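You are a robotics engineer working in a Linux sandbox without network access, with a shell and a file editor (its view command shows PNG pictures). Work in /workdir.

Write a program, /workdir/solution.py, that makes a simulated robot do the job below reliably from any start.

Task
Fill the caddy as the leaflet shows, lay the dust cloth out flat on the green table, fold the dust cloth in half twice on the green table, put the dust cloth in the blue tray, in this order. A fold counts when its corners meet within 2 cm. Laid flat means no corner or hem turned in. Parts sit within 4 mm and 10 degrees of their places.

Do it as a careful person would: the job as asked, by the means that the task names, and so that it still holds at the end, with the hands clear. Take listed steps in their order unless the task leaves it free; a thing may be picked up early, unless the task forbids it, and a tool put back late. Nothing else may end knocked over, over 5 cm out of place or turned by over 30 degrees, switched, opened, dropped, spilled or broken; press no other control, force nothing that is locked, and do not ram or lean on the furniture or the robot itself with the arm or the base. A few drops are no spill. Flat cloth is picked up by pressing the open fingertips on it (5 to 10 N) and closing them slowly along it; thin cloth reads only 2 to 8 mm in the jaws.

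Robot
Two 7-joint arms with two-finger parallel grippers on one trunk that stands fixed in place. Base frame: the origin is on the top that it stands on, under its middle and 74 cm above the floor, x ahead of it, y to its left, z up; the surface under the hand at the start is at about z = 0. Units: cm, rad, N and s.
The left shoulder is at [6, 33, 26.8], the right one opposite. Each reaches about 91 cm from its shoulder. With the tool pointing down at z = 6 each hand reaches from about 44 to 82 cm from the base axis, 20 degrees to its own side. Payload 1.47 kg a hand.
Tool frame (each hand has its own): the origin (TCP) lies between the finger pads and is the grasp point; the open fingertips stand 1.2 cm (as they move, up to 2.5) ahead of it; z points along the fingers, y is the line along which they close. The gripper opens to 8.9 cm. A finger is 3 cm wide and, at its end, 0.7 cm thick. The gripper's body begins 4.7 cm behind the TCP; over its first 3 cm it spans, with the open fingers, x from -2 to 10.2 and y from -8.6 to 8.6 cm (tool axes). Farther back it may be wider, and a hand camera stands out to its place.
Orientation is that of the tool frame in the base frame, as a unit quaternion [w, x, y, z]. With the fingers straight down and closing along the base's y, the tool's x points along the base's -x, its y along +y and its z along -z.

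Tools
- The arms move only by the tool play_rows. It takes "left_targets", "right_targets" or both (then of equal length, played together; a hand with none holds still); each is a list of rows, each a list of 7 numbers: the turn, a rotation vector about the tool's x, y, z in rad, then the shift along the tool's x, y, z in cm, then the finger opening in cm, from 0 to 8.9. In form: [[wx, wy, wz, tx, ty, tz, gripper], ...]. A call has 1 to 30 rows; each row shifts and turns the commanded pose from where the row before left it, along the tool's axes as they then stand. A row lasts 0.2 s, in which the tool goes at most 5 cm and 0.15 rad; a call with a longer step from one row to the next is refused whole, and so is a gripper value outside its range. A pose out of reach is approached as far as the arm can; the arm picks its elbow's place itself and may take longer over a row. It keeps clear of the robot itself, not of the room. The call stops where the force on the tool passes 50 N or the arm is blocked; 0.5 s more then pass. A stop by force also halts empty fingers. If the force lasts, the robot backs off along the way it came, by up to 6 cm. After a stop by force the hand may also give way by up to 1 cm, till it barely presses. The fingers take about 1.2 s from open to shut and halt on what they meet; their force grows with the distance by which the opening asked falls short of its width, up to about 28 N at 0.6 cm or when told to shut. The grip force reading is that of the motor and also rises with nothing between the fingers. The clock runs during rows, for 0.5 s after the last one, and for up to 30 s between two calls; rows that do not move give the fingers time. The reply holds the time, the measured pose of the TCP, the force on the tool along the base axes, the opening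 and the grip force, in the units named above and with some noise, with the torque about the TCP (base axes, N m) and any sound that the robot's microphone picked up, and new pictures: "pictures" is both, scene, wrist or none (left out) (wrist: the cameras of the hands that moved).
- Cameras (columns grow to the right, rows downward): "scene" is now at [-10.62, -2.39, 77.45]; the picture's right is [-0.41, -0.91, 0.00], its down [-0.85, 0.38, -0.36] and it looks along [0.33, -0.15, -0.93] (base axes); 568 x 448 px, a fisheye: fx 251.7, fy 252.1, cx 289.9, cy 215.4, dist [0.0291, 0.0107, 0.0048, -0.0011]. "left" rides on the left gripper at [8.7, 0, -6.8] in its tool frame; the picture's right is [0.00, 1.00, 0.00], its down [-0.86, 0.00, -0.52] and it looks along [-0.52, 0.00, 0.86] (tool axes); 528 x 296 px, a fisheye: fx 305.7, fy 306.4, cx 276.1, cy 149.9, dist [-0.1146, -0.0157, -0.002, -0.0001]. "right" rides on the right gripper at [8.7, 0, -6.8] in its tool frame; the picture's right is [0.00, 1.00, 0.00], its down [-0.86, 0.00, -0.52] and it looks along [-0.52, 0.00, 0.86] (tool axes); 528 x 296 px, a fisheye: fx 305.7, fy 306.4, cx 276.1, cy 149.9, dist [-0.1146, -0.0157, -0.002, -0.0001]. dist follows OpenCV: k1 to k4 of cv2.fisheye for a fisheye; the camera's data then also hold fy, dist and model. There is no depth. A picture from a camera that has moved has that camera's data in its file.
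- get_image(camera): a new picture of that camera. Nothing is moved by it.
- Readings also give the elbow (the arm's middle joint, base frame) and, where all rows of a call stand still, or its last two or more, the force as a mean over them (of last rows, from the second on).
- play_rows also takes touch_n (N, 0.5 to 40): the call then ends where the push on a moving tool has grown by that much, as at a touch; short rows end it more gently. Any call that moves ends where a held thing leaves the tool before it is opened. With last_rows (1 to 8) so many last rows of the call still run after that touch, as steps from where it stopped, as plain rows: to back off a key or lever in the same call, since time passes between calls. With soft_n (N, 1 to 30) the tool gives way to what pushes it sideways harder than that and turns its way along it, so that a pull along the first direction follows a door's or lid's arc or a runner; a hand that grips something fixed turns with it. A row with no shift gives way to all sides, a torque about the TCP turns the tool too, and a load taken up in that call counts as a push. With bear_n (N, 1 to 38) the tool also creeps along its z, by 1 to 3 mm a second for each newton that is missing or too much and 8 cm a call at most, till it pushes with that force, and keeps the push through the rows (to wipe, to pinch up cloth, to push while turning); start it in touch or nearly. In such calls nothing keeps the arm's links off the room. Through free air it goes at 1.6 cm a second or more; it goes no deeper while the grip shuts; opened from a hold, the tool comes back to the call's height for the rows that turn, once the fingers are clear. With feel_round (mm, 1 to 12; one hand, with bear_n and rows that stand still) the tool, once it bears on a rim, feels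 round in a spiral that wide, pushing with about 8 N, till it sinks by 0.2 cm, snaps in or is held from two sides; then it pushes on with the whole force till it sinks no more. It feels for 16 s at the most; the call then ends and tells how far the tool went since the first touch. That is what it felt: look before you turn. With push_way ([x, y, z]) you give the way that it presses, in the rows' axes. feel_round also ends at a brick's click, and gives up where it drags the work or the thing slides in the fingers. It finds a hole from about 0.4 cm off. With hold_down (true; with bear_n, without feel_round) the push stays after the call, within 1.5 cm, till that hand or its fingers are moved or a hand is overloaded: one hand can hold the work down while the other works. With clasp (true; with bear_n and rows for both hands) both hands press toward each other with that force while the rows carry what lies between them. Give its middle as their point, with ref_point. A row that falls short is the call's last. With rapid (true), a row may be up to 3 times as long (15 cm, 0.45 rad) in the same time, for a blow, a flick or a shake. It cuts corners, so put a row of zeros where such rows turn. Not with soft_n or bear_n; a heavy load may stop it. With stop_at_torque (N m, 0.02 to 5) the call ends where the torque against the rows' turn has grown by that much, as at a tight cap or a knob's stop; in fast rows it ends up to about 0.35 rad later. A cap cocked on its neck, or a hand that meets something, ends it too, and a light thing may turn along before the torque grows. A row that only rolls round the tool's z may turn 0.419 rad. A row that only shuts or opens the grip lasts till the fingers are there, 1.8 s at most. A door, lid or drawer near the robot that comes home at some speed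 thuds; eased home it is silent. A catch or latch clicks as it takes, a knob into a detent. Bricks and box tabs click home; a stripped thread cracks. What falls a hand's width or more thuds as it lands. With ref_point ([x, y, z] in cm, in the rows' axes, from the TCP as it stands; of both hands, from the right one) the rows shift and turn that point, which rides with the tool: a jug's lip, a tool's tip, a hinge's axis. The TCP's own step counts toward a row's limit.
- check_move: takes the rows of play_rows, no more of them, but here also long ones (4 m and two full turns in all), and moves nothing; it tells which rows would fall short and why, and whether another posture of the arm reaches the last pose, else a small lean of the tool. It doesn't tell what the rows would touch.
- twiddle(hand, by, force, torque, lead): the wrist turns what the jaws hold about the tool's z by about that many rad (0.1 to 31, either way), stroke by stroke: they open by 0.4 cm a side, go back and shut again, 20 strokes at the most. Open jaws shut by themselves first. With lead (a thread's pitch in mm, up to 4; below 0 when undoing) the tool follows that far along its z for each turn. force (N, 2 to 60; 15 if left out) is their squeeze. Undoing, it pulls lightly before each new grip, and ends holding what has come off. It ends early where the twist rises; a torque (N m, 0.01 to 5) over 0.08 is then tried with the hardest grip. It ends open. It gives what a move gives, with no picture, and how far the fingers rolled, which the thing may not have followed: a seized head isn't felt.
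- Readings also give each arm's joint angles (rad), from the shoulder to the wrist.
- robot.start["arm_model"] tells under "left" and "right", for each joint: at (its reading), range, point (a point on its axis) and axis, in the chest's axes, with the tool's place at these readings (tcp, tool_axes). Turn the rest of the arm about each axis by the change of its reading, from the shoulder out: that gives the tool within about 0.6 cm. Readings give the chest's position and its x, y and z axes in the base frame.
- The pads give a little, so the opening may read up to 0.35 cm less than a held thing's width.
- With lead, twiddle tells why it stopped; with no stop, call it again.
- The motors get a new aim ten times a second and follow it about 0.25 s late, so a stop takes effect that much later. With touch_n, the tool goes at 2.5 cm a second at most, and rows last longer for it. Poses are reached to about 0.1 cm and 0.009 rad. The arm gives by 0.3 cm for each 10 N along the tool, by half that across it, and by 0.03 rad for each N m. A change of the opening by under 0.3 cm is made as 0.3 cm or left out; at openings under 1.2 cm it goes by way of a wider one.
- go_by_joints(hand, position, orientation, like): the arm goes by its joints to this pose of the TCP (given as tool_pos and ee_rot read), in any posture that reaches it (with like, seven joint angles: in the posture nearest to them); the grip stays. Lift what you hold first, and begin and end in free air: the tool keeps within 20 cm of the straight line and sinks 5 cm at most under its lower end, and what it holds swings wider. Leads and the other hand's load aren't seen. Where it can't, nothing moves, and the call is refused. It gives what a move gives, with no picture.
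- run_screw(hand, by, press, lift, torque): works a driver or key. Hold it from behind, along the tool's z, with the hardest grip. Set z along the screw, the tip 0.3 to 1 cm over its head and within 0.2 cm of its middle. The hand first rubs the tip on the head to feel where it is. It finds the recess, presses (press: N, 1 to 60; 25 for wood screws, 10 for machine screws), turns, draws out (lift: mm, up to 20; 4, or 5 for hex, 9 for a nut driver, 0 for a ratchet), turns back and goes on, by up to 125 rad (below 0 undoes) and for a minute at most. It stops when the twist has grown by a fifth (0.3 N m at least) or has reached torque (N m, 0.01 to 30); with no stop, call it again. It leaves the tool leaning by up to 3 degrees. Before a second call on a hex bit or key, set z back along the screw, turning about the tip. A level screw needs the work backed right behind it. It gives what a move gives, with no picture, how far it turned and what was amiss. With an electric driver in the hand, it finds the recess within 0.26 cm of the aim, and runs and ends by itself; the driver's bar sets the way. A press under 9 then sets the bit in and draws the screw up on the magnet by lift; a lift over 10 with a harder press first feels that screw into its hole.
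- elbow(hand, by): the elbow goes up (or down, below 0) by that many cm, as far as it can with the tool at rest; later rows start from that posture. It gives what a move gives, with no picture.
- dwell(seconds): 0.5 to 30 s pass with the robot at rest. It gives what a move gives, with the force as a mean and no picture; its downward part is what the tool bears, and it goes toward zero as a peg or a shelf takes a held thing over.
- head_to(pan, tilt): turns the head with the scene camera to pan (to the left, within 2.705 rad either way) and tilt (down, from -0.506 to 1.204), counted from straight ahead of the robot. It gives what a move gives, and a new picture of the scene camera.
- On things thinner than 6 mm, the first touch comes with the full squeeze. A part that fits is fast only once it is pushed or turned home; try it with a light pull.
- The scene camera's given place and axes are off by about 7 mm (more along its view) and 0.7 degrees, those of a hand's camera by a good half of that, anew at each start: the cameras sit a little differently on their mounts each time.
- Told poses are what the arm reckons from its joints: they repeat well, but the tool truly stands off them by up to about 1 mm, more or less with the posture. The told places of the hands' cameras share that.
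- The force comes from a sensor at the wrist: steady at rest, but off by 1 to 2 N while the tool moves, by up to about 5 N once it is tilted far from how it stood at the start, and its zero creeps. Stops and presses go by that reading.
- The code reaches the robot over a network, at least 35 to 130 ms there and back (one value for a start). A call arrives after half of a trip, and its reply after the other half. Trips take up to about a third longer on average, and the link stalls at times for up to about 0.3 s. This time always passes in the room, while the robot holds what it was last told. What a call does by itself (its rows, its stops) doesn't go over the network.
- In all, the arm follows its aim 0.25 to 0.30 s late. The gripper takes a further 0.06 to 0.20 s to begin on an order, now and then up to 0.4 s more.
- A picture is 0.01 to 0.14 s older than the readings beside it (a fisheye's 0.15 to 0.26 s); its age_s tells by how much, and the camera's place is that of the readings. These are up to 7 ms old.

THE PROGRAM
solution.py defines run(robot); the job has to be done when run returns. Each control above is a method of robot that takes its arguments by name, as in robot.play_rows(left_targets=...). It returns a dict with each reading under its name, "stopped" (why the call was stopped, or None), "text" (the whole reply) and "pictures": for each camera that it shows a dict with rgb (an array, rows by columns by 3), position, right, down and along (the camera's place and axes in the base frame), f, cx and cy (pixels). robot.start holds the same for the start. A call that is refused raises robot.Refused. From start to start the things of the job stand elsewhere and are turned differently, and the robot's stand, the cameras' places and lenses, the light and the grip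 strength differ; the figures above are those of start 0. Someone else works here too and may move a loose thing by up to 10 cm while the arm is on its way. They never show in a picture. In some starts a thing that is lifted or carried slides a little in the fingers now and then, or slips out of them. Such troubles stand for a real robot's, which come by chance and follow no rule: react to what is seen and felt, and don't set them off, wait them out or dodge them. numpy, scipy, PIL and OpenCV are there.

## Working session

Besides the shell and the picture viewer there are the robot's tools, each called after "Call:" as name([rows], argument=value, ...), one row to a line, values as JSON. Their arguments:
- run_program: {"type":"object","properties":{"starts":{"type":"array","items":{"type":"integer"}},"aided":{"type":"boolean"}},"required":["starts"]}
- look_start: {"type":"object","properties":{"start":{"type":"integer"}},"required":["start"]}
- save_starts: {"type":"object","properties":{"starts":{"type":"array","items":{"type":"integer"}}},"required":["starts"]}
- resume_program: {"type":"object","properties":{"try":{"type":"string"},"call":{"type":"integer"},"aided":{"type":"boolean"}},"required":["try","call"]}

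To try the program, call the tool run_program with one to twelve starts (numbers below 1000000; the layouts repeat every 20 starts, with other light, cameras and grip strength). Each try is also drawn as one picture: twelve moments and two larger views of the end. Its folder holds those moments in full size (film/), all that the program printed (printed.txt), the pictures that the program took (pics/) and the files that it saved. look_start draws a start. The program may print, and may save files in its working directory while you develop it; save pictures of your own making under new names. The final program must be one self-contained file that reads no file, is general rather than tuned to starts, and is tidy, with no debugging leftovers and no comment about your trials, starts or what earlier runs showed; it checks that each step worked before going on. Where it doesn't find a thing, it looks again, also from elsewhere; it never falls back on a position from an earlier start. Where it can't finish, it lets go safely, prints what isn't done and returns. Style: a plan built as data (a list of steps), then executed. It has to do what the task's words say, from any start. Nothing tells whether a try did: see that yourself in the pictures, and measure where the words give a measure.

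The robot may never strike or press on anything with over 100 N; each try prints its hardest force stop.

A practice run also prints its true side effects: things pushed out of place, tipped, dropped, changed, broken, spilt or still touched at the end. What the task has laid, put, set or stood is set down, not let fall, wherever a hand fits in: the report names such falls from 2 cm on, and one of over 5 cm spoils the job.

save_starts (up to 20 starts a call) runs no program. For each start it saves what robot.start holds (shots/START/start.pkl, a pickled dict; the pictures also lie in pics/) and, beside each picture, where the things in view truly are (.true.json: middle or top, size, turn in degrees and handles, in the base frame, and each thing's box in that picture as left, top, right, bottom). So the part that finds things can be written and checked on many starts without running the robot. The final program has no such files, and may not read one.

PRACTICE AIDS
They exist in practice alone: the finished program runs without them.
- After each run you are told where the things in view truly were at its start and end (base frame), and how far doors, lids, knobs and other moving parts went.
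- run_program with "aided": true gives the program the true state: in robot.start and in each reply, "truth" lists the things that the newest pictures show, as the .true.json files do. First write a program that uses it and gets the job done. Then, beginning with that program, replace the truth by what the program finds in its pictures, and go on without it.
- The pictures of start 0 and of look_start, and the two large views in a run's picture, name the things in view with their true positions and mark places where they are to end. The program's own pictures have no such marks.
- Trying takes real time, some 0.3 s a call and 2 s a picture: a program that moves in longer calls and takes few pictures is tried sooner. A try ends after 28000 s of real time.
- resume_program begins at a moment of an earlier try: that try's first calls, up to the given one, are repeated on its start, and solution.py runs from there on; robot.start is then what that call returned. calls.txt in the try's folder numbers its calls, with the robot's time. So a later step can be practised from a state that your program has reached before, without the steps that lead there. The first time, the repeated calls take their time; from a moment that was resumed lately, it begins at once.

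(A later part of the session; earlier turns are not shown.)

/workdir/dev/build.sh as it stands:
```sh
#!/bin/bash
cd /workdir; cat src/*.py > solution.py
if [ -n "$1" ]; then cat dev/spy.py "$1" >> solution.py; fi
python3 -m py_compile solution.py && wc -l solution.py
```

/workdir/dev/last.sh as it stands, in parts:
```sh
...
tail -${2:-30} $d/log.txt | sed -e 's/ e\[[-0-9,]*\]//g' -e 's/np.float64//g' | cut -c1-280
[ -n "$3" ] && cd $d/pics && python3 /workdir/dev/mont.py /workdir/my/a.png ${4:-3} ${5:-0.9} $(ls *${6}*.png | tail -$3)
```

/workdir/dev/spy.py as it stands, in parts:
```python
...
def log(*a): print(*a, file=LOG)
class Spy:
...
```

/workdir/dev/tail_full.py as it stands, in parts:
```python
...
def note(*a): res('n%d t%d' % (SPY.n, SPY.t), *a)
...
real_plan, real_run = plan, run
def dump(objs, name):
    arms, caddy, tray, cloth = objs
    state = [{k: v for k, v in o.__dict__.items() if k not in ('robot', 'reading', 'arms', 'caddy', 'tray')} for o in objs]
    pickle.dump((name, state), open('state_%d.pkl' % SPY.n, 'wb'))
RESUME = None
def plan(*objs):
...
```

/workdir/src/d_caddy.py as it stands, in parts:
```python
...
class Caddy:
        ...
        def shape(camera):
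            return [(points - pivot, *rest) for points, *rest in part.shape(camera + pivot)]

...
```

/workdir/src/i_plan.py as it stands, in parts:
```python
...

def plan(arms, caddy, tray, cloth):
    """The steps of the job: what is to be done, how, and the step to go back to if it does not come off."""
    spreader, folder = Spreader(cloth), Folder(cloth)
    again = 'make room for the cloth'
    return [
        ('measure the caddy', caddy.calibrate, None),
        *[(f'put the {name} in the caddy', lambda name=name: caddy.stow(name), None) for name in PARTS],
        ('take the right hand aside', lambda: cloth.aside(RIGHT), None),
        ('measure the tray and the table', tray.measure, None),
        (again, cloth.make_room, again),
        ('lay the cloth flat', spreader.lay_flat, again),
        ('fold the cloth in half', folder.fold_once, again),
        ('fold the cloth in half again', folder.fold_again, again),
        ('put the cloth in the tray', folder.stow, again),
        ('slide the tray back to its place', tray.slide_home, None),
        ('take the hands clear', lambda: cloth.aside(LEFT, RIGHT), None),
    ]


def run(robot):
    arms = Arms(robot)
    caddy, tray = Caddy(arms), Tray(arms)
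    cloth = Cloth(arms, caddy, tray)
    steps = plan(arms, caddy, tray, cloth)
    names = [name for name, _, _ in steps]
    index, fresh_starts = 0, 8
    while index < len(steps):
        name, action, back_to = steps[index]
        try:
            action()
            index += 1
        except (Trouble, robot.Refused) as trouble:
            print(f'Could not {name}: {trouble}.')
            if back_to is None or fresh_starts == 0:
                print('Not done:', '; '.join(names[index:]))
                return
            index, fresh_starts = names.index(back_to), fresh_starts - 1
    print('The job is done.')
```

```bash
cd /workdir; grep -c get_image runs/046_start3/calls.txt; python3 - <<'E'
p='src/i_plan.py'; s=open(p).read()
s=s.replace("def plan(arms","FRESH_STARTS = 8\n\n\ndef plan(arms").replace("index, fresh_starts = 0, 8","index, fresh_starts = 0, FRESH_STARTS")
open(p,'w').write(s)
p='dev/tail_full.py'; s=open(p).read()
s=s[:s.index('RESUME = None')]+'''RESUME, FRESH_STARTS, STOP_AFTER = None, 1, None
def plan(*objs):
    steps = real_plan(*objs); out = []; skip = [None]
    if RESUME:
        skip[0], state = pickle.load(open(RESUME, 'rb'))
        for o, d in zip(objs, state): o.__dict__.update(d)
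        if 'left_tool_pos' not in objs[0].reading: objs[0].reading = SPY.dwell(seconds=0.5)
    for name, action, back in steps:
        def step(name=name, action=action):
            if skip[0] and name != skip[0]: return
            skip[0] = None
            dump(objs, name); note('>>', name)
            try: action()
            except Exception as e:
                note('!!', repr(e)[:200], '@', '>'.join(f.name for f in traceback.extract_tb(e.__traceback__)[1:] if f.name not in ('wrapped', '<lambda>'))); raise
            if name == STOP_AFTER: raise SystemExit
        out.append((name, step, back))
    return out
def run(robot):
    global SPY, print
    SPY = Spy(robot); said = []; real_print = print; print = lambda *a, **k: real_print(*a, **k) if k else said.append(' '.join(map(str, a)))
    try: real_run(SPY)
    except SystemExit: said.append('stopped early')
    finally: real_print(len(said) - 1, 'troubles;', said[-1][:100] if said else '')
'''
open(p,'w').write(s)
E
dev/build.sh dev/tail_full.py
```

```text
60
1609 solution.py
```

Call:
run_program(starts=[3,0,7,12,13,18], aided=true)

```text
start 3: the program ran to its end; ended at 764 s after 353 calls; force stops 0; side effects: none; picture: runs/047_start3/film.png
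truly, at the start (base frame, cm): touch-up caddy middle [24.1, -62.4, 2.7], turned 83.0 degrees; green paint sample middle [42.5, -78.0, 3.0], turned 52.0 degrees; blue paint sample middle [43.0, -42.0, 3.0], turned -106.0 degrees; yellow paint sample middle [36.9, -57.7, 3.0], turned -135.0 degrees; small tape roll middle [47.8, -59.2, 1.2], turned -169.0 degrees; round sash brush middle [46.0, -53.0, 6.9], turned 90.0 degrees; dust cloth middle [29.3, -24.2, 2.4], its own corners [[40.2, -14.4, 0.5], [27.5, -13.0, 0.1], [23.5, -18.0, 0.1], [27.0, -32.5, 0.5]], 22% lying open; green table top [24.0, -20.0, 0.0], turned 90.0 degrees; blue tray top [23.3, 9.7, 0.4], turned 94.0 degrees; leaflet middle [5.2, -69.0, 13.3], turned 90.0 degrees; blue tray middle [23.3, 9.7, 1.8], turned 94.0 degrees
truly, at the end (base frame, cm): touch-up caddy middle [24.1, -62.4, 2.7], turned 83.0 degrees; yellow paint sample middle [22.0, -55.7, 3.6], turned -136.0 degrees; small tape roll middle [26.6, -68.1, 3.8], turned -138.0 degrees; round sash brush middle [28.2, -56.7, 6.9], turned 100.0 degrees; dust cloth middle [37.2, -5.4, 1.6], its own corners [[38.2, -12.0, 0.5], [34.3, -6.9, 0.1], [25.4, 12.9, 0.1], [28.8, -2.0, 3.7]], 30% lying open; green table top [24.0, -20.0, 0.0], turned 90.0 degrees; blue tray top [32.4, 41.8, 0.4], turned 90.0 degrees; blue tray middle [32.4, 41.8, 1.8], turned 90.0 degrees
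2 troubles; Not done: lay the cloth flat; fold the cloth in half; fold the cloth in half again; put the cloth in

start 0: the program ran to its end; ended at 262 s after 185 calls; force stops 0; side effects: none; picture: runs/047_start0/film.png
truly, at the start (base frame, cm): touch-up caddy middle [26.6, -72.2, 2.7], turned 82.0 degrees; green paint sample middle [40.1, -74.8, 3.0], turned 171.0 degrees; blue paint sample middle [47.4, -73.0, 3.0], turned 150.0 degrees; yellow paint sample middle [26.9, -48.6, 3.0], turned 2.0 degrees; small tape roll middle [51.1, -54.1, 1.2], turned -79.0 degrees; round sash brush middle [46.0, -63.0, 6.9], turned 90.0 degrees; dust cloth middle [33.0, -25.5, 2.4], its own corners [[36.5, -13.3, 0.4], [27.0, -15.6, 1.7], [22.8, -23.0, 0.1], [36.8, -32.9, 0.1]], 22% lying open; green table top [24.0, -30.0, 0.0], turned 90.0 degrees; blue tray top [26.5, 8.8, 0.4], turned 116.0 degrees; leaflet middle [7.3, -74.4, 13.3], turned 89.0 degrees; blue tray middle [26.5, 8.8, 1.8], turned 116.0 degrees
truly, at the end (base frame, cm): touch-up caddy middle [26.6, -72.2, 2.7], turned 82.0 degrees; green paint sample middle [22.8, -77.8, 3.6], turned 161.0 degrees; blue paint sample middle [23.9, -71.7, 3.6], turned 89.0 degrees; yellow paint sample middle [24.7, -65.5, 3.6], turned 1.0 degrees; small tape roll middle [29.1, -78.1, 3.8], turned -24.0 degrees; round sash brush middle [30.9, -66.6, 6.9], turned 100.0 degrees; dust cloth middle [33.0, -25.5, 2.4], its own corners [[36.5, -13.3, 0.4], [27.0, -15.6, 1.7], [22.8, -23.0, 0.1], [36.8, -32.9, 0.1]], 22% lying open; green table top [24.0, -30.0, 0.0], turned 90.0 degrees; blue tray top [33.1, 31.9, 0.4], turned 90.0 degrees; blue tray middle [33.1, 31.9, 1.8], turned 90.0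 degrees; leaflet middle [7.3, -74.4, 13.3], turned 89.0 degrees
2 troubles; Not done: lay the cloth flat; fold the cloth in half; fold the cloth in half again; put the cloth in

start 7: the program ran to its end; ended at 897 s after 397 calls; force stops 0; side effects: kit cloth on the floor; picture: runs/047_start7/film.png
truly, at the start (base frame, cm): touch-up caddy middle [23.6, -55.1, 2.7], turned -85.0 degrees; green paint sample middle [45.5, -75.7, 3.0], turned -117.0 degrees; blue paint sample middle [49.7, -67.2, 3.0], turned -161.0 degrees; yellow paint sample middle [21.6, -72.1, 3.0], turned -140.0 degrees; small tape roll middle [37.4, -50.9, 1.2], turned -93.0 degrees; round sash brush middle [46.0, -53.0, 6.9], turned 90.0 degrees; dust cloth middle [31.4, -26.9, 1.9], its own corners [[36.5, -14.3, 0.4], [27.3, -16.1, 2.0], [23.9, -26.4, 2.2], [31.9, -34.7, 0.1]], 28% lying open; green table top [24.0, -20.0, 0.0], turned 90.0 degrees; blue tray top [28.4, 8.6, 0.4], turned 87.0 degrees; leaflet middle [5.1, -69.0, 13.3], turned 90.0 degrees; blue tray middle [28.4, 8.6, 1.8], turned 87.0 degrees
truly, at the end (base frame, cm): touch-up caddy middle [23.6, -55.1, 2.7], turned -85.0 degrees; green paint sample middle [25.8, -48.7, 3.6], turned -166.0 degrees; blue paint sample middle [26.3, -54.8, 3.6], turned 169.0 degrees; yellow paint sample middle [26.8, -61.0, 3.6], turned -136.0 degrees; small tape roll middle [19.8, -50.0, 3.8], turned -44.0 degrees; round sash brush middle [20.8, -61.5, 6.9], turned 110.0 degrees; dust cloth middle [56.1, -4.2, -72.9], its own corners [[60.4, -22.5, -73.9], [70.7, 1.0, -73.9], [58.9, 14.7, -73.9], [42.9, -8.8, -72.6]], 41% lying open; green table top [24.0, -20.0, 0.0], turned 90.0 degrees; blue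 tray top [32.6, 42.1, 0.4], turned 90.0 degrees
2 troubles; Not done: lay the cloth flat; fold the cloth in half; fold the cloth in half again; put the cloth in

start 12: the program ran to its end; ended at 874 s after 400 calls; force stops 0; side effects: none; picture: runs/047_start12/film.png
truly, at the start (base frame, cm): touch-up caddy middle [25.5, -52.1, 2.7], turned 90.0 degrees; green paint sample middle [44.8, -38.8, 3.0], turned -87.0 degrees; blue paint sample middle [44.1, -74.1, 3.0], turned -135.0 degrees; yellow paint sample middle [38.1, -64.7, 3.0], turned 148.0 degrees; small tape roll middle [39.0, -47.3, 1.2], turned 69.0 degrees; round sash brush middle [46.0, -53.0, 6.9], turned 90.0 degrees; dust cloth middle [33.6, -20.1, 2.4], its own corners [[36.4, -6.9, 0.4], [27.1, -11.4, 0.1], [20.7, -18.7, 1.2], [35.7, -28.1, 0.1]], 23% lying open; green table top [24.0, -20.0, 0.0], turned 90.0 degrees; blue tray top [33.2, 14.7, 0.4], turned 101.0 degrees; leaflet middle [5.1, -69.0, 13.3], turned 90.0 degrees; blue tray middle [33.2, 14.7, 1.8], turned 101.0 degrees
truly, at the end (base frame, cm): touch-up caddy middle [25.5, -52.1, 2.7], turned 90.0 degrees; green paint sample middle [22.7, -58.2, 3.6], turned -146.0 degrees; blue paint sample middle [22.8, -51.9, 3.6], turned -165.0 degrees; yellow paint sample middle [22.7, -45.9, 3.6], turned 148.0 degrees; small tape roll middle [28.8, -57.6, 3.8], turned 139.0 degrees; round sash brush middle [28.9, -46.0, 6.9], turned 100.0 degrees; dust cloth middle [36.6, -0.3, 0.1], its own corners [[51.8, -22.8, 0.3], [21.0, -22.4, 1.0], [20.9, 22.6, 0.1], [52.1, 21.0, 0.1]], 100% lying open; green table top [24.0, -20.0, 0.0], turned 90.0 degrees; blue tray top [33.3, 41.7, 0.4], turned 90.0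 degrees; leaflet middle [5.1, -69.0, 13.3], turned 90.0 degrees
2 troubles; Not done: lay the cloth flat; fold the cloth in half; fold the cloth in half again; put the cloth in

start 13: the program ran to its end; ended at 1077 s after 479 calls; force stops 0; side effects: none; picture: runs/047_start13/film.png
truly, at the start (base frame, cm): touch-up caddy middle [25.3, -74.0, 2.7], turned -98.0 degrees; green paint sample middle [37.0, -52.6, 3.0], turned 24.0 degrees; blue paint sample middle [44.9, -58.3, 3.0], turned -87.0 degrees; yellow paint sample middle [40.8, -44.0, 3.0], turned -90.0 degrees; small tape roll middle [44.8, -69.6, 1.2], turned 114.0 degrees; round sash brush middle [46.0, -53.0, 6.9], turned 90.0 degrees; dust cloth middle [24.0, -17.0, 2.2], its own corners [[30.5, -5.1, 1.2], [19.1, -7.1, 0.1], [16.0, -13.7, 0.1], [23.4, -25.2, 1.9]], 22% lying open; green table top [24.0, -20.0, 0.0], turned 90.0 degrees; blue tray top [27.8, 11.5, 0.4], turned 79.0 degrees; leaflet middle [5.1, -69.0, 13.3], turned 90.0 degrees; blue tray middle [27.8, 11.5, 1.8], turned 79.0 degrees
truly, at the end (base frame, cm): touch-up caddy middle [25.3, -74.0, 2.7], turned -98.0 degrees; green paint sample middle [29.0, -68.2, 3.6], turned -6.0 degrees; blue paint sample middle [28.1, -74.4, 3.6], turned -87.0 degrees; yellow paint sample middle [27.1, -80.5, 3.6], turned -89.0 degrees; small tape roll middle [22.8, -68.1, 3.8], turned 163.0 degrees; round sash brush middle [21.1, -79.7, 6.9], turned 90.0 degrees; dust cloth middle [36.9, -0.4, 0.1], its own corners [[52.0, -23.0, 0.1], [21.0, -22.3, 0.1], [21.7, 22.7, 0.1], [52.6, 20.5, 0.1]], 100% lying open; green table top [24.0, -20.0, 0.0], turned 90.0 degrees; blue tray top [33.2, 42.0, 0.4],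 turned 90.0 degrees; leaflet middle [5.1, -69.0, 13.3], turned 90.0 degrees
2 troubles; Not done: lay the cloth flat; fold the cloth in half; fold the cloth in half again; put the cloth in

start 18: the program ran to its end; ended at 472 s after 241 calls; force stops 0; side effects: none; picture: runs/047_start18/film.png
truly, at the start (base frame, cm): touch-up caddy middle [23.8, -58.8, 2.7], turned 97.0 degrees; green paint sample middle [35.4, -37.7, 3.0], turned 155.0 degrees; blue paint sample middle [39.3, -62.2, 3.0], turned 19.0 degrees; yellow paint sample middle [45.5, -38.9, 3.0], turned 166.0 degrees; small tape roll middle [36.5, -76.4, 1.2], turned -17.0 degrees; round sash brush middle [46.0, -53.0, 6.9], turned 90.0 degrees; dust cloth middle [33.4, -23.7, 2.6], its own corners [[44.9, -15.6, 1.3], [32.5, -13.4, 0.1], [28.5, -18.8, 0.1], [31.4, -31.4, 1.9]], 22% lying open; green table top [24.0, -20.0, 0.0], turned 90.0 degrees; blue tray top [27.3, 7.3, 0.4], turned 79.0 degrees; leaflet middle [5.1, -69.0, 13.3], turned 90.0 degrees; blue tray middle [27.3, 7.3, 1.8], turned 79.0 degrees
truly, at the end (base frame, cm): touch-up caddy middle [23.8, -58.8, 2.7], turned 97.0 degrees; green paint sample middle [21.7, -65.3, 3.6], turned 145.0 degrees; blue paint sample middle [21.1, -59.0, 3.6], turned -2.0 degrees; yellow paint sample middle [20.3, -53.0, 3.6], turned 126.0 degrees; small tape roll middle [27.7, -63.9, 3.8], turned 33.0 degrees; round sash brush middle [26.4, -52.3, 6.9], turned 110.0 degrees; dust cloth middle [39.8, -6.7, 1.6], its own corners [[45.4, -15.2, 0.1], [49.9, -21.7, 0.1], [26.5, 3.8, 0.1], [39.4, 10.5, 1.8]], 30% lying open; green table top [24.0, -20.0, 0.0], turned 90.0 degrees; leaflet middle [5.1, -69.0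, 13.3], turned 90.0 degrees; blue tray middle [33.0, 41.9, 1.8], turned 90.0 degrees
2 troubles; Not done: lay the cloth flat; fold the cloth in half; fold the cloth in half again; put the cloth in
```

```bash
cd /workdir; for d in runs/047*; do echo "== $d"; grep -v ">> put the .* in the caddy\|>> measure\|>> take" $d/res.txt | cut -c1-220; done
```

```text
== runs/047_start0
n106 t157 find_edges 54.1 41.9 home [ 26.5   8.8 115.8]
n106 t157 >> make room for the cloth
n132 t201 >> lay the cloth flat
n138 t208 !! Trouble('the table is not in view') @ lay_flat>take_long_edge>take_diagonal>take_up>pinch_tip>outline>cloth_cells>table_tint
n138 t208 >> make room for the cloth
n154 t225 >> lay the cloth flat
n160 t231 pinch_tip left False w 5.61
n169 t241 pinch_tip left False w 5.61
n185 t262 !! Trouble('the table is not in view') @ lay_flat>take_long_edge>take_diagonal>take_up>pinch_tip>outline>cloth_cells>table_tint
== runs/047_start12
n106 t161 find_edges 53.9 51.8 home [ 33.1  14.7 100.8]
n106 t161 >> make room for the cloth
n133 t209 >> lay the cloth flat
n142 t228 pinch_tip right True w 0.33
n145 t240 trail right tip [34. 20.] 116 dist 42
n150 t254 pinch_tip left True w 0.29
n152 t267 stretch 46.5 w [0.23, 0.29]
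n169 t308 pinch_tip left True w 0.23
n172 t321 stretch 37.0 w [0.23, 0.29]
n183 t348 pinch_tip left True w 0.33
n189 t360 pinch_tip right True w 0.33
n191 t364 !! Trouble('the cloth slipped out of the fingers') @ lay_flat>lay_outward>stretch
n191 t364 >> make room for the cloth
n208 t391 >> lay the cloth flat
n217 t406 pinch_tip right True w 1.23
n220 t418 trail right tip [31. -1.] 136 dist 24
n229 t436 pinch_tip left True w 0.4
n232 t448 trail left tip [32. -7.] -121 dist 30
n241 t470 pinch_tip right True w 0.36
n244 t482 trail right tip [34. 14.] 119 dist 35
n249 t492 pinch_tip left True w 0.4
n251 t500 stretch 40.3 w [0.4, 0.33]
n258 t517 trail left tip [31. -5.] -123 dist 28
n267 t535 pinch_tip right True w 0.68
n270 t547 trail right tip [19.  5.] 152 dist 37
n275 t562 pinch_tip left True w 0.23
n277 t570 stretch 39.5 w [0.23, 0.6]
n284 t587 trail left tip [ 30. -18.] -104 dist 41
n289 t603 pinch_tip right True w 0.33
n291 t613 stretch 48.0 w [0.23, 0.33]
n301 t633 pinch_tip right True w 0.29
n303 t641 stretch 36.0 w [0.23, 0.29]
n314 t666 pinch_tip left True w 0.33
n320 t680 pinch_tip right True w 0.4
n322 t687 stretch 37.4 w [0.33, 0.29]
n338 t724 measures False mid [36.5 -0.4] way -1.0 31.7 x 45.4 flaw 3.5 true sides [30.8, 31.4, 44.7, 44.2, 54.9, 53.6] open 1.0 top 1.1
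n345 t738 pinch_tip left True w 0.33
n351 t754 pinch_tip right True w 0.33
n353 t761 stretch 37.4 w [0.33, 0.29]
n369 t798 measures False mid [36.7 -0.2] way -0.6 31.7 x 45.4 flaw 3.3 true sides [30.8, 31.3, 44.8, 44.0, 54.8, 53.6] open 1.0 top 1.1
n376 t814 pinch_tip left True w 0.33
n382 t829 pinch_tip right True w 0.44
n384 t836 stretch 37.5 w [0.33, 0.33]
n400 t873 measures False mid [36.5 -0.3] way -0.8 31.8 x 45.5 flaw 3.3 true sides [30.8, 31.2, 45.0, 43.8, 54.9, 53.4] open 1.0 top 1.1
n400 t873 !! Trouble('the cloth does not lie flat') @ lay_flat
== runs/047_start13
n104 t163 find_edges 54.0 51.8 home [27.8 11.5 79.2]
n104 t163 >> make room for the cloth
n131 t215 >> lay the cloth flat
n140 t229 pinch_tip right True w 0.15
n143 t241 trail right tip [28. -1.] 141 dist 26
n152 t264 pinch_tip left True w 0.24
n155 t276 trail left tip [ 24. -15.] -134 dist 41
n160 t288 pinch_tip right True w 0.8
n162 t298 stretch 46.6 w [0.24, 0.32]
n172 t323 pinch_tip left True w 0.28
n174 t330 stretch 37.1 w [0.28, 0.32]
n185 t360 pinch_tip left True w 0.24
n191 t375 pinch_tip right True w 0.28
n193 t382 stretch 37.9 w [0.24, 0.28]
n209 t419 measures False mid [36.8  0.2] way -0.3 31.5 x 45.3 flaw 3.8 true sides [31.2, 31.2, 44.6, 44.2, 54.9, 53.7] open 1.0 top 0.8
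n216 t435 pinch_tip left True w 0.24
n222 t446 pinch_tip right True w 0.28
n224 t453 stretch 37.0 w [0.24, 0.28]
n240 t490 measures False mid [37.1  0.2] way -0.2 31.6 x 45.4 flaw 3.5 true sides [31.1, 31.1, 44.4, 44.6, 54.8, 53.8] open 0.99 top 0.7
n247 t509 pinch_tip left True w 0.15
n253 t524 pinch_tip right True w 0.28
n255 t531 stretch 38.2 w [0.15, 0.28]
n271 t568 measures False mid [37.1 -0.1] way -1.1 31.6 x 45.5 flaw 3.6 true sides [31.1, 31.5, 44.5, 44.6, 55.0, 53.9] open 1.0 top 0.7
n271 t568 !! Trouble('the cloth does not lie flat') @ lay_flat
n271 t568 >> make room for the cloth
n287 t590 >> lay the cloth flat
n296 t609 pinch_tip right True w 0.2
n299 t620 trail right tip [36.  7.] 138 dist 29
n308 t643 pinch_tip left True w 0.41
n311 t655 trail left tip [27. -6.] -139 dist 32
n320 t679 pinch_tip right True w 0.24
n323 t691 trail right tip [24. 16.] 130 dist 42
n337 t729 pinch_tip left False w 5.56
n341 t744 trail right tip [27. 17.] 120 dist 42
n353 t770 pinch_tip left True w 0.24
n355 t780 stretch 46.8 w [0.24, 0.24]
n365 t802 pinch_tip right True w 0.32
n367 t808 stretch 34.8 w [0.24, 0.32]
n378 t837 pinch_tip left True w 0.36
n384 t852 pinch_tip right True w 0.24
n386 t858 stretch 36.5 w [0.32, 0.24]
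n402 t896 measures False mid [36.9 -1. ] way -2.4 31.7 x 45.4 flaw 3.9 true sides [30.8, 30.9, 44.5, 44.0, 54.5, 53.4] open 1.0 top 1.2
n409 t911 pinch_tip left True w 0.32
n415 t927 pinch_tip right True w 0.84
n417 t934 stretch 38.2 w [0.32, 0.24]
n433 t971 measures False mid [36.7 -0.3] way -0.7 31.8 x 45.8 flaw 3.9 true sides [31.0, 31.0, 45.1, 44.0, 55.1, 53.4] open 1.0 top 1.2
n440 t986 pinch_tip left True w 0.32
n455 t1016 pinch_tip right False w 5.56
n461 t1031 pinch_tip right True w 0.24
n463 t1038 stretch 37.6 w [0.32, 0.24]
n479 t1076 measures False mid [37.  -0.5] way -1.1 31.7 x 45.5 flaw 3.5 true sides [31.0, 31.0, 45.0, 43.5, 54.8, 53.2] open 1.0 top 1.4
n479 t1076 !! Trouble('the cloth does not lie flat') @ lay_flat
== runs/047_start18
n104 t160 find_edges 54.1 51.8 home [27.4  7.3 79.2]
n104 t160 >> make room for the cloth
n131 t213 >> lay the cloth flat
n140 t231 pinch_tip right True w 0.23
n143 t243 trail right tip [36. 15.] 116 dist 36
n148 t254 pinch_tip left True w 0.37
n150 t266 stretch 45.5 w [0.37, 0.23]
n167 t303 pinch_tip left True w 0.23
n170 t314 stretch 32.3 w [0.23, 0.23]
n170 t314 !! Trouble('the hands do not hold a long edge of the cloth') @ lay_flat>take_long_edge
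n170 t314 >> make room for the cloth
n187 t343 >> lay the cloth flat
n196 t358 pinch_tip right True w 0.39
n199 t370 trail right tip [24.  3.] 120 dist 32
n208 t392 pinch_tip left True w 0.28
n211 t404 trail left tip [31. -5.] -100 dist 29
n220 t427 pinch_tip right True w 0.28
n223 t439 trail right tip [27.  4.] 146 dist 31
n241 t471 pinch_tip left False w 5.63
n241 t471 !! Trouble('the corner of the cloth could not be pinched') @ lay_flat>take_long_edge>take_diagonal
== runs/047_start3
n108 t169 find_edges 54.0 51.6 home [23.3  9.7 94. ]
n108 t169 >> make room for the cloth
n135 t221 >> lay the cloth flat
n144 t240 pinch_tip right True w 0.32
n147 t252 trail right tip [24.  5.] 130 dist 33
n152 t263 pinch_tip left True w 0.96
n154 t272 stretch 33.6 w [0.4, 0.28]
n161 t289 trail left tip [ 34. -10.] -110 dist 32
n166 t302 pinch_tip right True w 0.28
n168 t309 stretch 37.0 w [0.4, 0.24]
n175 t326 trail right tip [26.  6.] 121 dist 33
n180 t343 pinch_tip left True w 0.6
n182 t351 stretch 39.7 w [0.36, 0.24]
n189 t368 trail left tip [ 39. -14.] -110 dist 34
n194 t380 pinch_tip right True w 0.36
n196 t388 stretch 39.9 w [0.36, 0.36]
n203 t404 trail right tip [36. 16.] 121 dist 37
n208 t414 pinch_tip left True w 0.24
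n210 t422 stretch 42.0 w [0.24, 0.36]
n227 t464 pinch_tip right True w 0.24
n229 t470 stretch 35.5 w [0.24, 0.24]
n240 t501 pinch_tip left True w 0.28
n246 t516 pinch_tip right True w 0.28
n248 t523 stretch 38.9 w [0.28, 0.28]
n264 t564 measures False mid [36.5  1.2] way 1.0 31.7 x 45.4 flaw 4.7 true sides [31.1, 28.9, 44.3, 41.9, 54.2, 50.7] open 0.99 top 1.2
n271 t580 pinch_tip left True w 0.24
n277 t593 pinch_tip right True w 0.24
n279 t601 stretch 39.0 w [0.24, 0.24]
n295 t639 measures False mid [36.5  1. ] way 0.2 31.8 x 45.4 flaw 4.9 true sides [31.2, 29.0, 44.5, 41.9, 54.7, 50.5] open 1.0 top 1.3
n302 t654 pinch_tip left True w 0.24
n308 t670 pinch_tip right True w 0.28
n310 t677 stretch 38.9 w [0.24, 0.24]
n326 t715 measures False mid [36.7  1.2] way 0.4 31.8 x 45.6 flaw 4.6 true sides [31.2, 29.0, 44.4, 42.1, 54.6, 50.7] open 1.0 top 1.3
n326 t715 !! Trouble('the cloth does not lie flat') @ lay_flat
n326 t715 >> make room for the cloth
n342 t736 >> lay the cloth flat
n351 t753 pinch_tip right True w 0.16
n353 t763 !! Trouble('stopped in row 21 (right hand): the held thing left the tool; the commanded pose is now the measured one') @ lay_flat>take_long_edge>take_diagonal>trail>go
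== runs/047_start7
n108 t174 find_edges 54.0 51.7 home [28.4  8.5 87.8]
n108 t174 >> make room for the cloth
n135 t229 >> lay the cloth flat
n144 t244 pinch_tip right True w 0.29
n147 t257 trail right tip [22.  3.] 130 dist 33
n152 t274 pinch_tip left True w 0.67
n154 t281 stretch 35.7 w [0.41, 0.29]
n161 t298 trail left tip [22. -8.] -139 dist 37
n166 t314 pinch_tip right True w 0.31
n168 t323 stretch 44.4 w [0.41, 0.31]
n178 t348 pinch_tip right True w 0.24
n180 t354 stretch 32.5 w [0.41, 0.24]
n191 t380 pinch_tip left True w 0.24
n197 t395 pinch_tip right True w 0.53
n199 t402 stretch 38.0 w [0.24, 0.24]
n215 t441 measures False mid [37.1 -0.2] way -0.5 31.8 x 45.4 flaw 4.6 true sides [31.3, 29.9, 44.5, 44.0, 54.7, 52.9] open 0.99 top 1.4
n222 t461 pinch_tip left True w 0.24
n228 t476 pinch_tip right True w 0.29
n230 t484 stretch 38.2 w [0.24, 0.24]
n246 t522 measures False mid [36.9 -0.3] way -0.5 31.8 x 45.6 flaw 4.8 true sides [31.3, 29.7, 45.2, 43.7, 54.8, 52.9] open 1.0 top 1.3
n253 t542 pinch_tip left True w 0.29
n259 t554 pinch_tip right True w 0.29
n261 t561 stretch 37.8 w [0.29, 0.24]
n277 t601 measures False mid [36.8 -0.3] way -0.1 31.8 x 45.5 flaw 5.0 true sides [31.3, 29.7, 44.8, 43.4, 54.6, 52.6] open 1.0 top 1.2
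n277 t601 !! Trouble('the cloth does not lie flat') @ lay_flat
n277 t601 >> make room for the cloth
n293 t622 >> lay the cloth flat
n302 t637 pinch_tip right True w 0.24
n305 t648 trail right tip [20.  9.] 130 dist 38
n310 t659 pinch_tip left True w 0.79
n312 t669 stretch 40.9 w [0.36, 0.24]
n319 t686 trail left tip [30. -5.] -115 dist 29
n328 t705 pinch_tip right True w 0.43
n331 t717 trail right tip [37. 13.] 140 dist 33
n336 t732 pinch_tip left True w 0.36
n338 t740 stretch 38.8 w [0.36, 0.41]
n345 t757 trail left tip [ 22. -13.] -141 dist 41
n357 t790 pinch_tip right True w 0.24
n359 t799 stretch 43.4 w [0.36, 0.24]
n369 t824 pinch_tip right True w 0.29
n371 t831 stretch 36.2 w [0.31, 0.29]
n382 t858 pinch_tip left True w 0.36
n388 t868 pinch_tip right True w 0.24
n390 t877 stretch 42.8 w [0.24, 0.19]
n397 t896 !! Trouble('the cloth is not where it was') @ lay_flat>smooth>from_above
```

```bash
cd /workdir
cat > dev/pics.py <<'E'
# pics.py scale cols run:n ... : montage of the pictures taken at these calls
import sys, glob, re, cv2, numpy as np
def pic_of(run, n):
    d = glob.glob(f'/workdir/runs/{run}')[0] if '_' in run else sorted(glob.glob(f'/workdir/runs/{run}*'))[-1]
    calls = [int(l.split()[0]) for l in open(d + '/log.txt') if ' PIC ' in l or 'head_to' in l and False]
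    files = sorted(glob.glob(d + '/pics/*.png'), key=lambda f: int(f.split('/')[-1].split('_')[0]))
    return d, calls, files
if __name__ == '__main__':
    d, calls, files = pic_of(sys.argv[1], 0); print(calls[:30], [f.split('/')[-1] for f in files[:34]])
E
python3 dev/pics.py 047_start12; ls runs/047_start12/pics/*.png | wc -l; grep -c PIC runs/047_start12/log.txt; ls runs/047_start12/pics/*.png | tail -5;  grep PIC runs/047_start12/log.txt | tail -5 | cut -c1-100
```

```text
[3, 5, 7, 9, 11, 13, 15, 21, 29, 31, 37, 45, 47, 53, 61, 63, 69, 77, 79, 85, 93, 98, 100, 102, 104, 106, 116, 118, 121, 132] ['000_scene.png', '000_left.png', '000_right.png', '004_right.png', '006_right.png', '009_right.png', '011_right.png', '014_right.png', '016_right.png', '019_right.png', '026_right.png', '036_right.png', '039_right.png', '046_right.png', '056_right.png', '059_right.png', '066_right.png', '076_right.png', '079_right.png', '086_right.png', '096_right.png', '098_right.png', '106_right.png', '115_right.png', '117_scene.png', '120_left.png', '123_left.png', '125_left.png', '127_left.png', '130_left.png', '141_left.png', '143_scene.png', '146_left.png', '159_left.png']
84
80
runs/047_start12/pics/417_left.png
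runs/047_start12/pics/421_scene.png
runs/047_start12/pics/423_right.png
runs/047_start12/pics/435_left.png
runs/047_start12/pics/445_left.png
373 lay_flat>lay_outward>pinch_tip>outline>look PIC left [[51.9,-22.7,0.5],[21.1,-22.3,1.0],[20.9,22
377 lay_flat>lay_outward>overview>outline>look PIC scene [[52.4,-21.7,0.3],[22.0,-20.2,1.0],[23.3,24
379 lay_flat>lay_outward>pinch_tip>outline>look PIC right [[52.4,-21.7,0.3],[22.0,-20.2,1.0],[23.3,2
391 lay_flat>smooth>from_above>outline>look PIC left [[54.9,-21.7,-7.7],[31.6,-22.1,0.8],[30.6,22.8,
400 lay_flat>is_flat>from_above>outline>look PIC left [[51.8,-22.8,0.3],[21.0,-22.4,1.0],[20.9,22.6,
```

```bash
cd /workdir; cat > dev/pics.py <<'E'
# pics.py scale cols run:n,n,.. ... : montage of the pictures taken at (or last before) these calls -> my/a.png
import sys, glob, cv2, numpy as np
def pic_of(run, n):
    d = sorted(glob.glob(f'/workdir/runs/{run}' + ('' if '_' in run else '*')))[-1]
    calls = [int(l.split()[0]) for l in open(d + '/log.txt') if ' PIC ' in l or ' HEAD ' in l or (l.split()[1:2] == ['measure'] and 'w' not in l)]
    files = sorted(glob.glob(d + '/pics/*.png'), key=lambda f: int(f.split('/')[-1].split('_')[0]))
    files = files[len(files) - len(calls):]
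    k = max(i for i, c in enumerate(calls) if c <= n)
    return files[k], calls[k]
def montage(ims, cols, scale=1, out='/workdir/my/a.png'):
    ims = [cv2.resize(i, None, fx=scale, fy=scale, interpolation=cv2.INTER_AREA) for i in ims]
    h, w = max(i.shape[0] for i in ims), max(i.shape[1] for i in ims)
    ims = [np.pad(i, ((0, h - i.shape[0]), (0, w - i.shape[1]), (0, 0))) for i in ims]
    while len(ims) % cols and len(ims) > cols: ims.append(ims[0] * 0)
    cv2.imwrite(out, np.vstack([np.hstack(ims[i:i + cols]) for i in range(0, len(ims), cols)]))
def label(im, t): cv2.putText(im, t, (3, 18), 0, .6, (0, 255, 255), 2); return im
def wanted(args): return [(a.split(':')[0].replace('s', '_start'), int(n)) for a in args for n in a.split(':')[1].split(',')]
if __name__ == '__main__':
    ims = []
    for run, n in wanted(sys.argv[3:]):
        f, c = pic_of(run, n); im = cv2.imread(f)
        if 'scene' in f: im = im[40:336, 20:548]
        ims.append(label(im.copy(), f'{run[-7:]} {c} {f.split("_")[-1][0]}'))
    montage(ims, int(sys.argv[2]), float(sys.argv[1]))
E
grep -n "^9[4-6] " runs/047_start12/log.txt | cut -c1-100; python3 dev/pics.py 0.95 3 047s12:338 047s3:264,326 047s7:215,391,397 047s0:138,160,185
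```

```text
94:94 aside t141 r[29.9,-48.0,32.0,154.8,0.4,-0.1] F[0.1,-0.1,-0.5] w2.79 e[-1,-19,52] 
95:95 measure t142 
96:96 measure>calibrate>locate>rise t143 l[50.5,-1.0,26.1,0.0,-0.0,-0.0] F[0.2,-0.1,-0.1] w8.88 e[18
```

View /workdir/my/a.png

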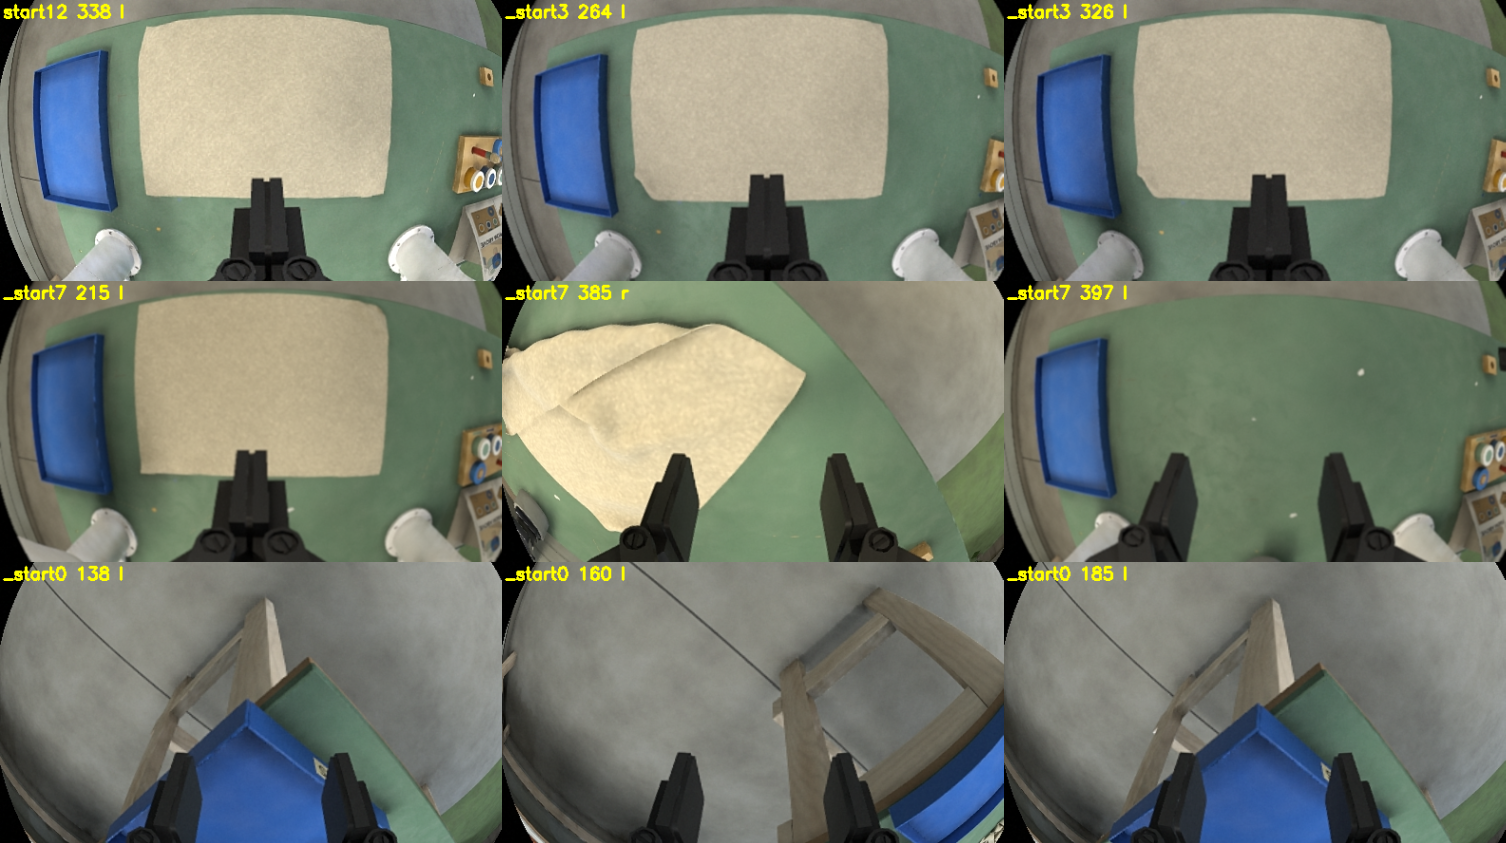

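```bash
cd /workdir; for s in 3 7; do echo == $s; grep PIC runs/047_start$s/log.txt | awk '$1>'$([ $s = 3 ] && echo 210 || echo 168)' && $1<'$([ $s = 3 ] && echo 300 || echo 250) | sed -e 's/lay_flat>//; s/>outline>look PIC//' | cut -c1-150; done; python3 dev/pics.py 0.95 3 047s3:224,237,243,255,286 047s7:188,194,206,225
```

```text
== 3
213 take_long_edge>overview scene [[32.3,-13.5,0.1],[50.8,-23.0,1.2],[32.2,10.6,0.1],[49.3,20.5,4.5]] 0.48 7.6
217 take_long_edge>pinch_tip right [[32.6,-13.4,0.1],[51.8,-22.6,0.1],[31.8,11.7,0.1],[49.3,20.5,4.5]] 0.51 7.6
224 take_long_edge>pinch_tip right [[32.5,-13.6,0.1],[51.7,-22.6,0.1],[31.8,11.7,0.1],[49.3,20.5,4.5]] 0.52 7.6
235 lay_outward>overview scene [[20.4,-19.7,0.1],[50.9,-22.5,0.1],[51.2,22.7,0.4],[22.3,20.2,0.1]] 0.94 2.6
237 lay_outward>pinch_tip left [[20.4,-19.7,0.1],[50.9,-22.5,0.1],[51.2,22.7,0.4],[22.3,20.2,0.1]] 0.94 2.6
241 lay_outward>overview scene [[21.9,-19.8,0.1],[52.2,-20.6,0.1],[49.5,20.5,0.0],[25.0,21.0,0.1]] 0.94 1.5
243 lay_outward>pinch_tip right [[21.9,-19.8,0.1],[52.2,-20.6,0.1],[49.5,20.5,0.0],[25.0,21.0,0.1]] 0.94 1.5
255 smooth>from_above left [[29.8,-20.4,0.1],[54.7,-20.8,-5.8],[54.3,22.5,-7.4],[33.1,21.2,0.1]] 0.81 1.5
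264 is_flat>from_above left [[21.0,-21.2,0.1],[52.1,-21.0,0.1],[51.9,23.3,0.2],[23.1,20.6,0.1]] 0.99 1.2
266 lay_outward>overview scene [[21.0,-21.2,0.1],[52.1,-21.0,0.1],[51.9,23.3,0.2],[23.1,20.6,0.1]] 0.99 1.2
268 lay_outward>pinch_tip left [[21.0,-21.2,0.1],[52.1,-21.0,0.1],[51.9,23.3,0.2],[23.1,20.6,0.1]] 0.99 1.2
272 lay_outward>overview scene [[22.0,-19.2,0.1],[52.7,-19.8,0.1],[50.1,21.3,0.0],[25.4,22.0,0.1]] 0.97 2.5
274 lay_outward>pinch_tip right [[22.0,-19.2,0.1],[52.7,-19.8,0.1],[50.1,21.3,0.0],[25.4,22.0,0.1]] 0.97 2.5
286 smooth>from_above left [[29.1,-20.2,0.1],[54.4,-20.8,-5.5],[54.5,22.4,-8.0],[33.6,21.4,0.1]] 0.81 1.3
295 is_flat>from_above left [[20.8,-21.4,0.1],[52.0,-21.2,0.1],[52.3,23.3,0.6],[23.4,20.4,0.1]] 1.0 1.3
297 lay_outward>overview scene [[20.8,-21.4,0.1],[52.0,-21.2,0.1],[52.3,23.3,0.6],[23.4,20.4,0.1]] 1.0 1.3
299 lay_outward>pinch_tip left [[20.8,-21.4,0.1],[52.0,-21.2,0.1],[52.3,23.3,0.6],[23.4,20.4,0.1]] 1.0 1.3
== 7
171 take_long_edge>overview scene [[43.4,12.1,0.1],[48.5,22.7,2.7],[34.4,-10.9,0.1],[50.8,-21.9,4.1]] 0.34 7.5
175 take_long_edge>pinch_tip right [[43.3,12.5,0.1],[48.5,22.7,2.7],[35.0,-10.8,0.1],[46.7,-22.8,0.1]] 0.36 6.5
186 lay_outward>overview scene [[42.4,24.9,0.2],[22.8,17.9,0.1],[20.2,-18.8,0.3],[49.2,-18.7,1.8]] 0.81 4.0
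188 lay_outward>pinch_tip left [[42.4,24.9,0.2],[22.8,17.9,0.1],[20.2,-18.8,0.3],[49.2,-18.7,1.8]] 0.81 4.0
192 lay_outward>overview scene [[41.5,22.2,0.0],[23.2,18.1,0.1],[20.1,-18.8,0.7],[49.7,-17.7,1.8]] 0.79 3.6
194 lay_outward>pinch_tip right [[41.5,22.2,0.0],[23.2,18.1,0.1],[20.1,-18.8,0.7],[49.7,-17.7,1.8]] 0.79 3.6
206 smooth>from_above left [[54.3,22.9,-7.6],[30.7,23.2,1.5],[30.9,-21.3,0.1],[55.3,-20.0,-6.3]] 0.78 1.5
215 is_flat>from_above left [[52.9,22.1,0.5],[21.6,22.2,1.2],[21.0,-22.3,0.1],[50.9,-21.8,1.4]] 0.99 1.4
217 lay_outward>overview scene [[52.9,22.1,0.5],[21.6,22.2,1.2],[21.0,-22.3,0.1],[50.9,-21.8,1.4]] 0.99 1.4
219 lay_outward>pinch_tip left [[52.9,22.1,0.5],[21.6,22.2,1.2],[21.0,-22.3,0.1],[50.9,-21.8,1.4]] 0.99 1.4
223 lay_outward>overview scene [[51.0,20.0,0.0],[23.6,24.2,1.2],[22.0,-20.6,0.1],[51.6,-20.1,1.4]] 0.97 1.7
225 lay_outward>pinch_tip right [[51.0,20.0,0.0],[23.6,24.2,1.2],[22.0,-20.6,0.1],[51.6,-20.1,1.4]] 0.97 1.7
237 smooth>from_above left [[54.5,22.5,-7.5],[30.5,23.2,1.2],[30.5,-21.9,0.1],[55.4,-20.2,-6.0]] 0.81 1.2
246 is_flat>from_above left [[52.8,21.9,0.1],[21.5,22.5,1.1],[20.9,-22.7,0.1],[50.6,-21.7,1.3]] 1.0 1.3
248 lay_outward>overview scene [[52.8,21.9,0.1],[21.5,22.5,1.1],[20.9,-22.7,0.1],[50.6,-21.7,1.3]] 1.0 1.3
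```

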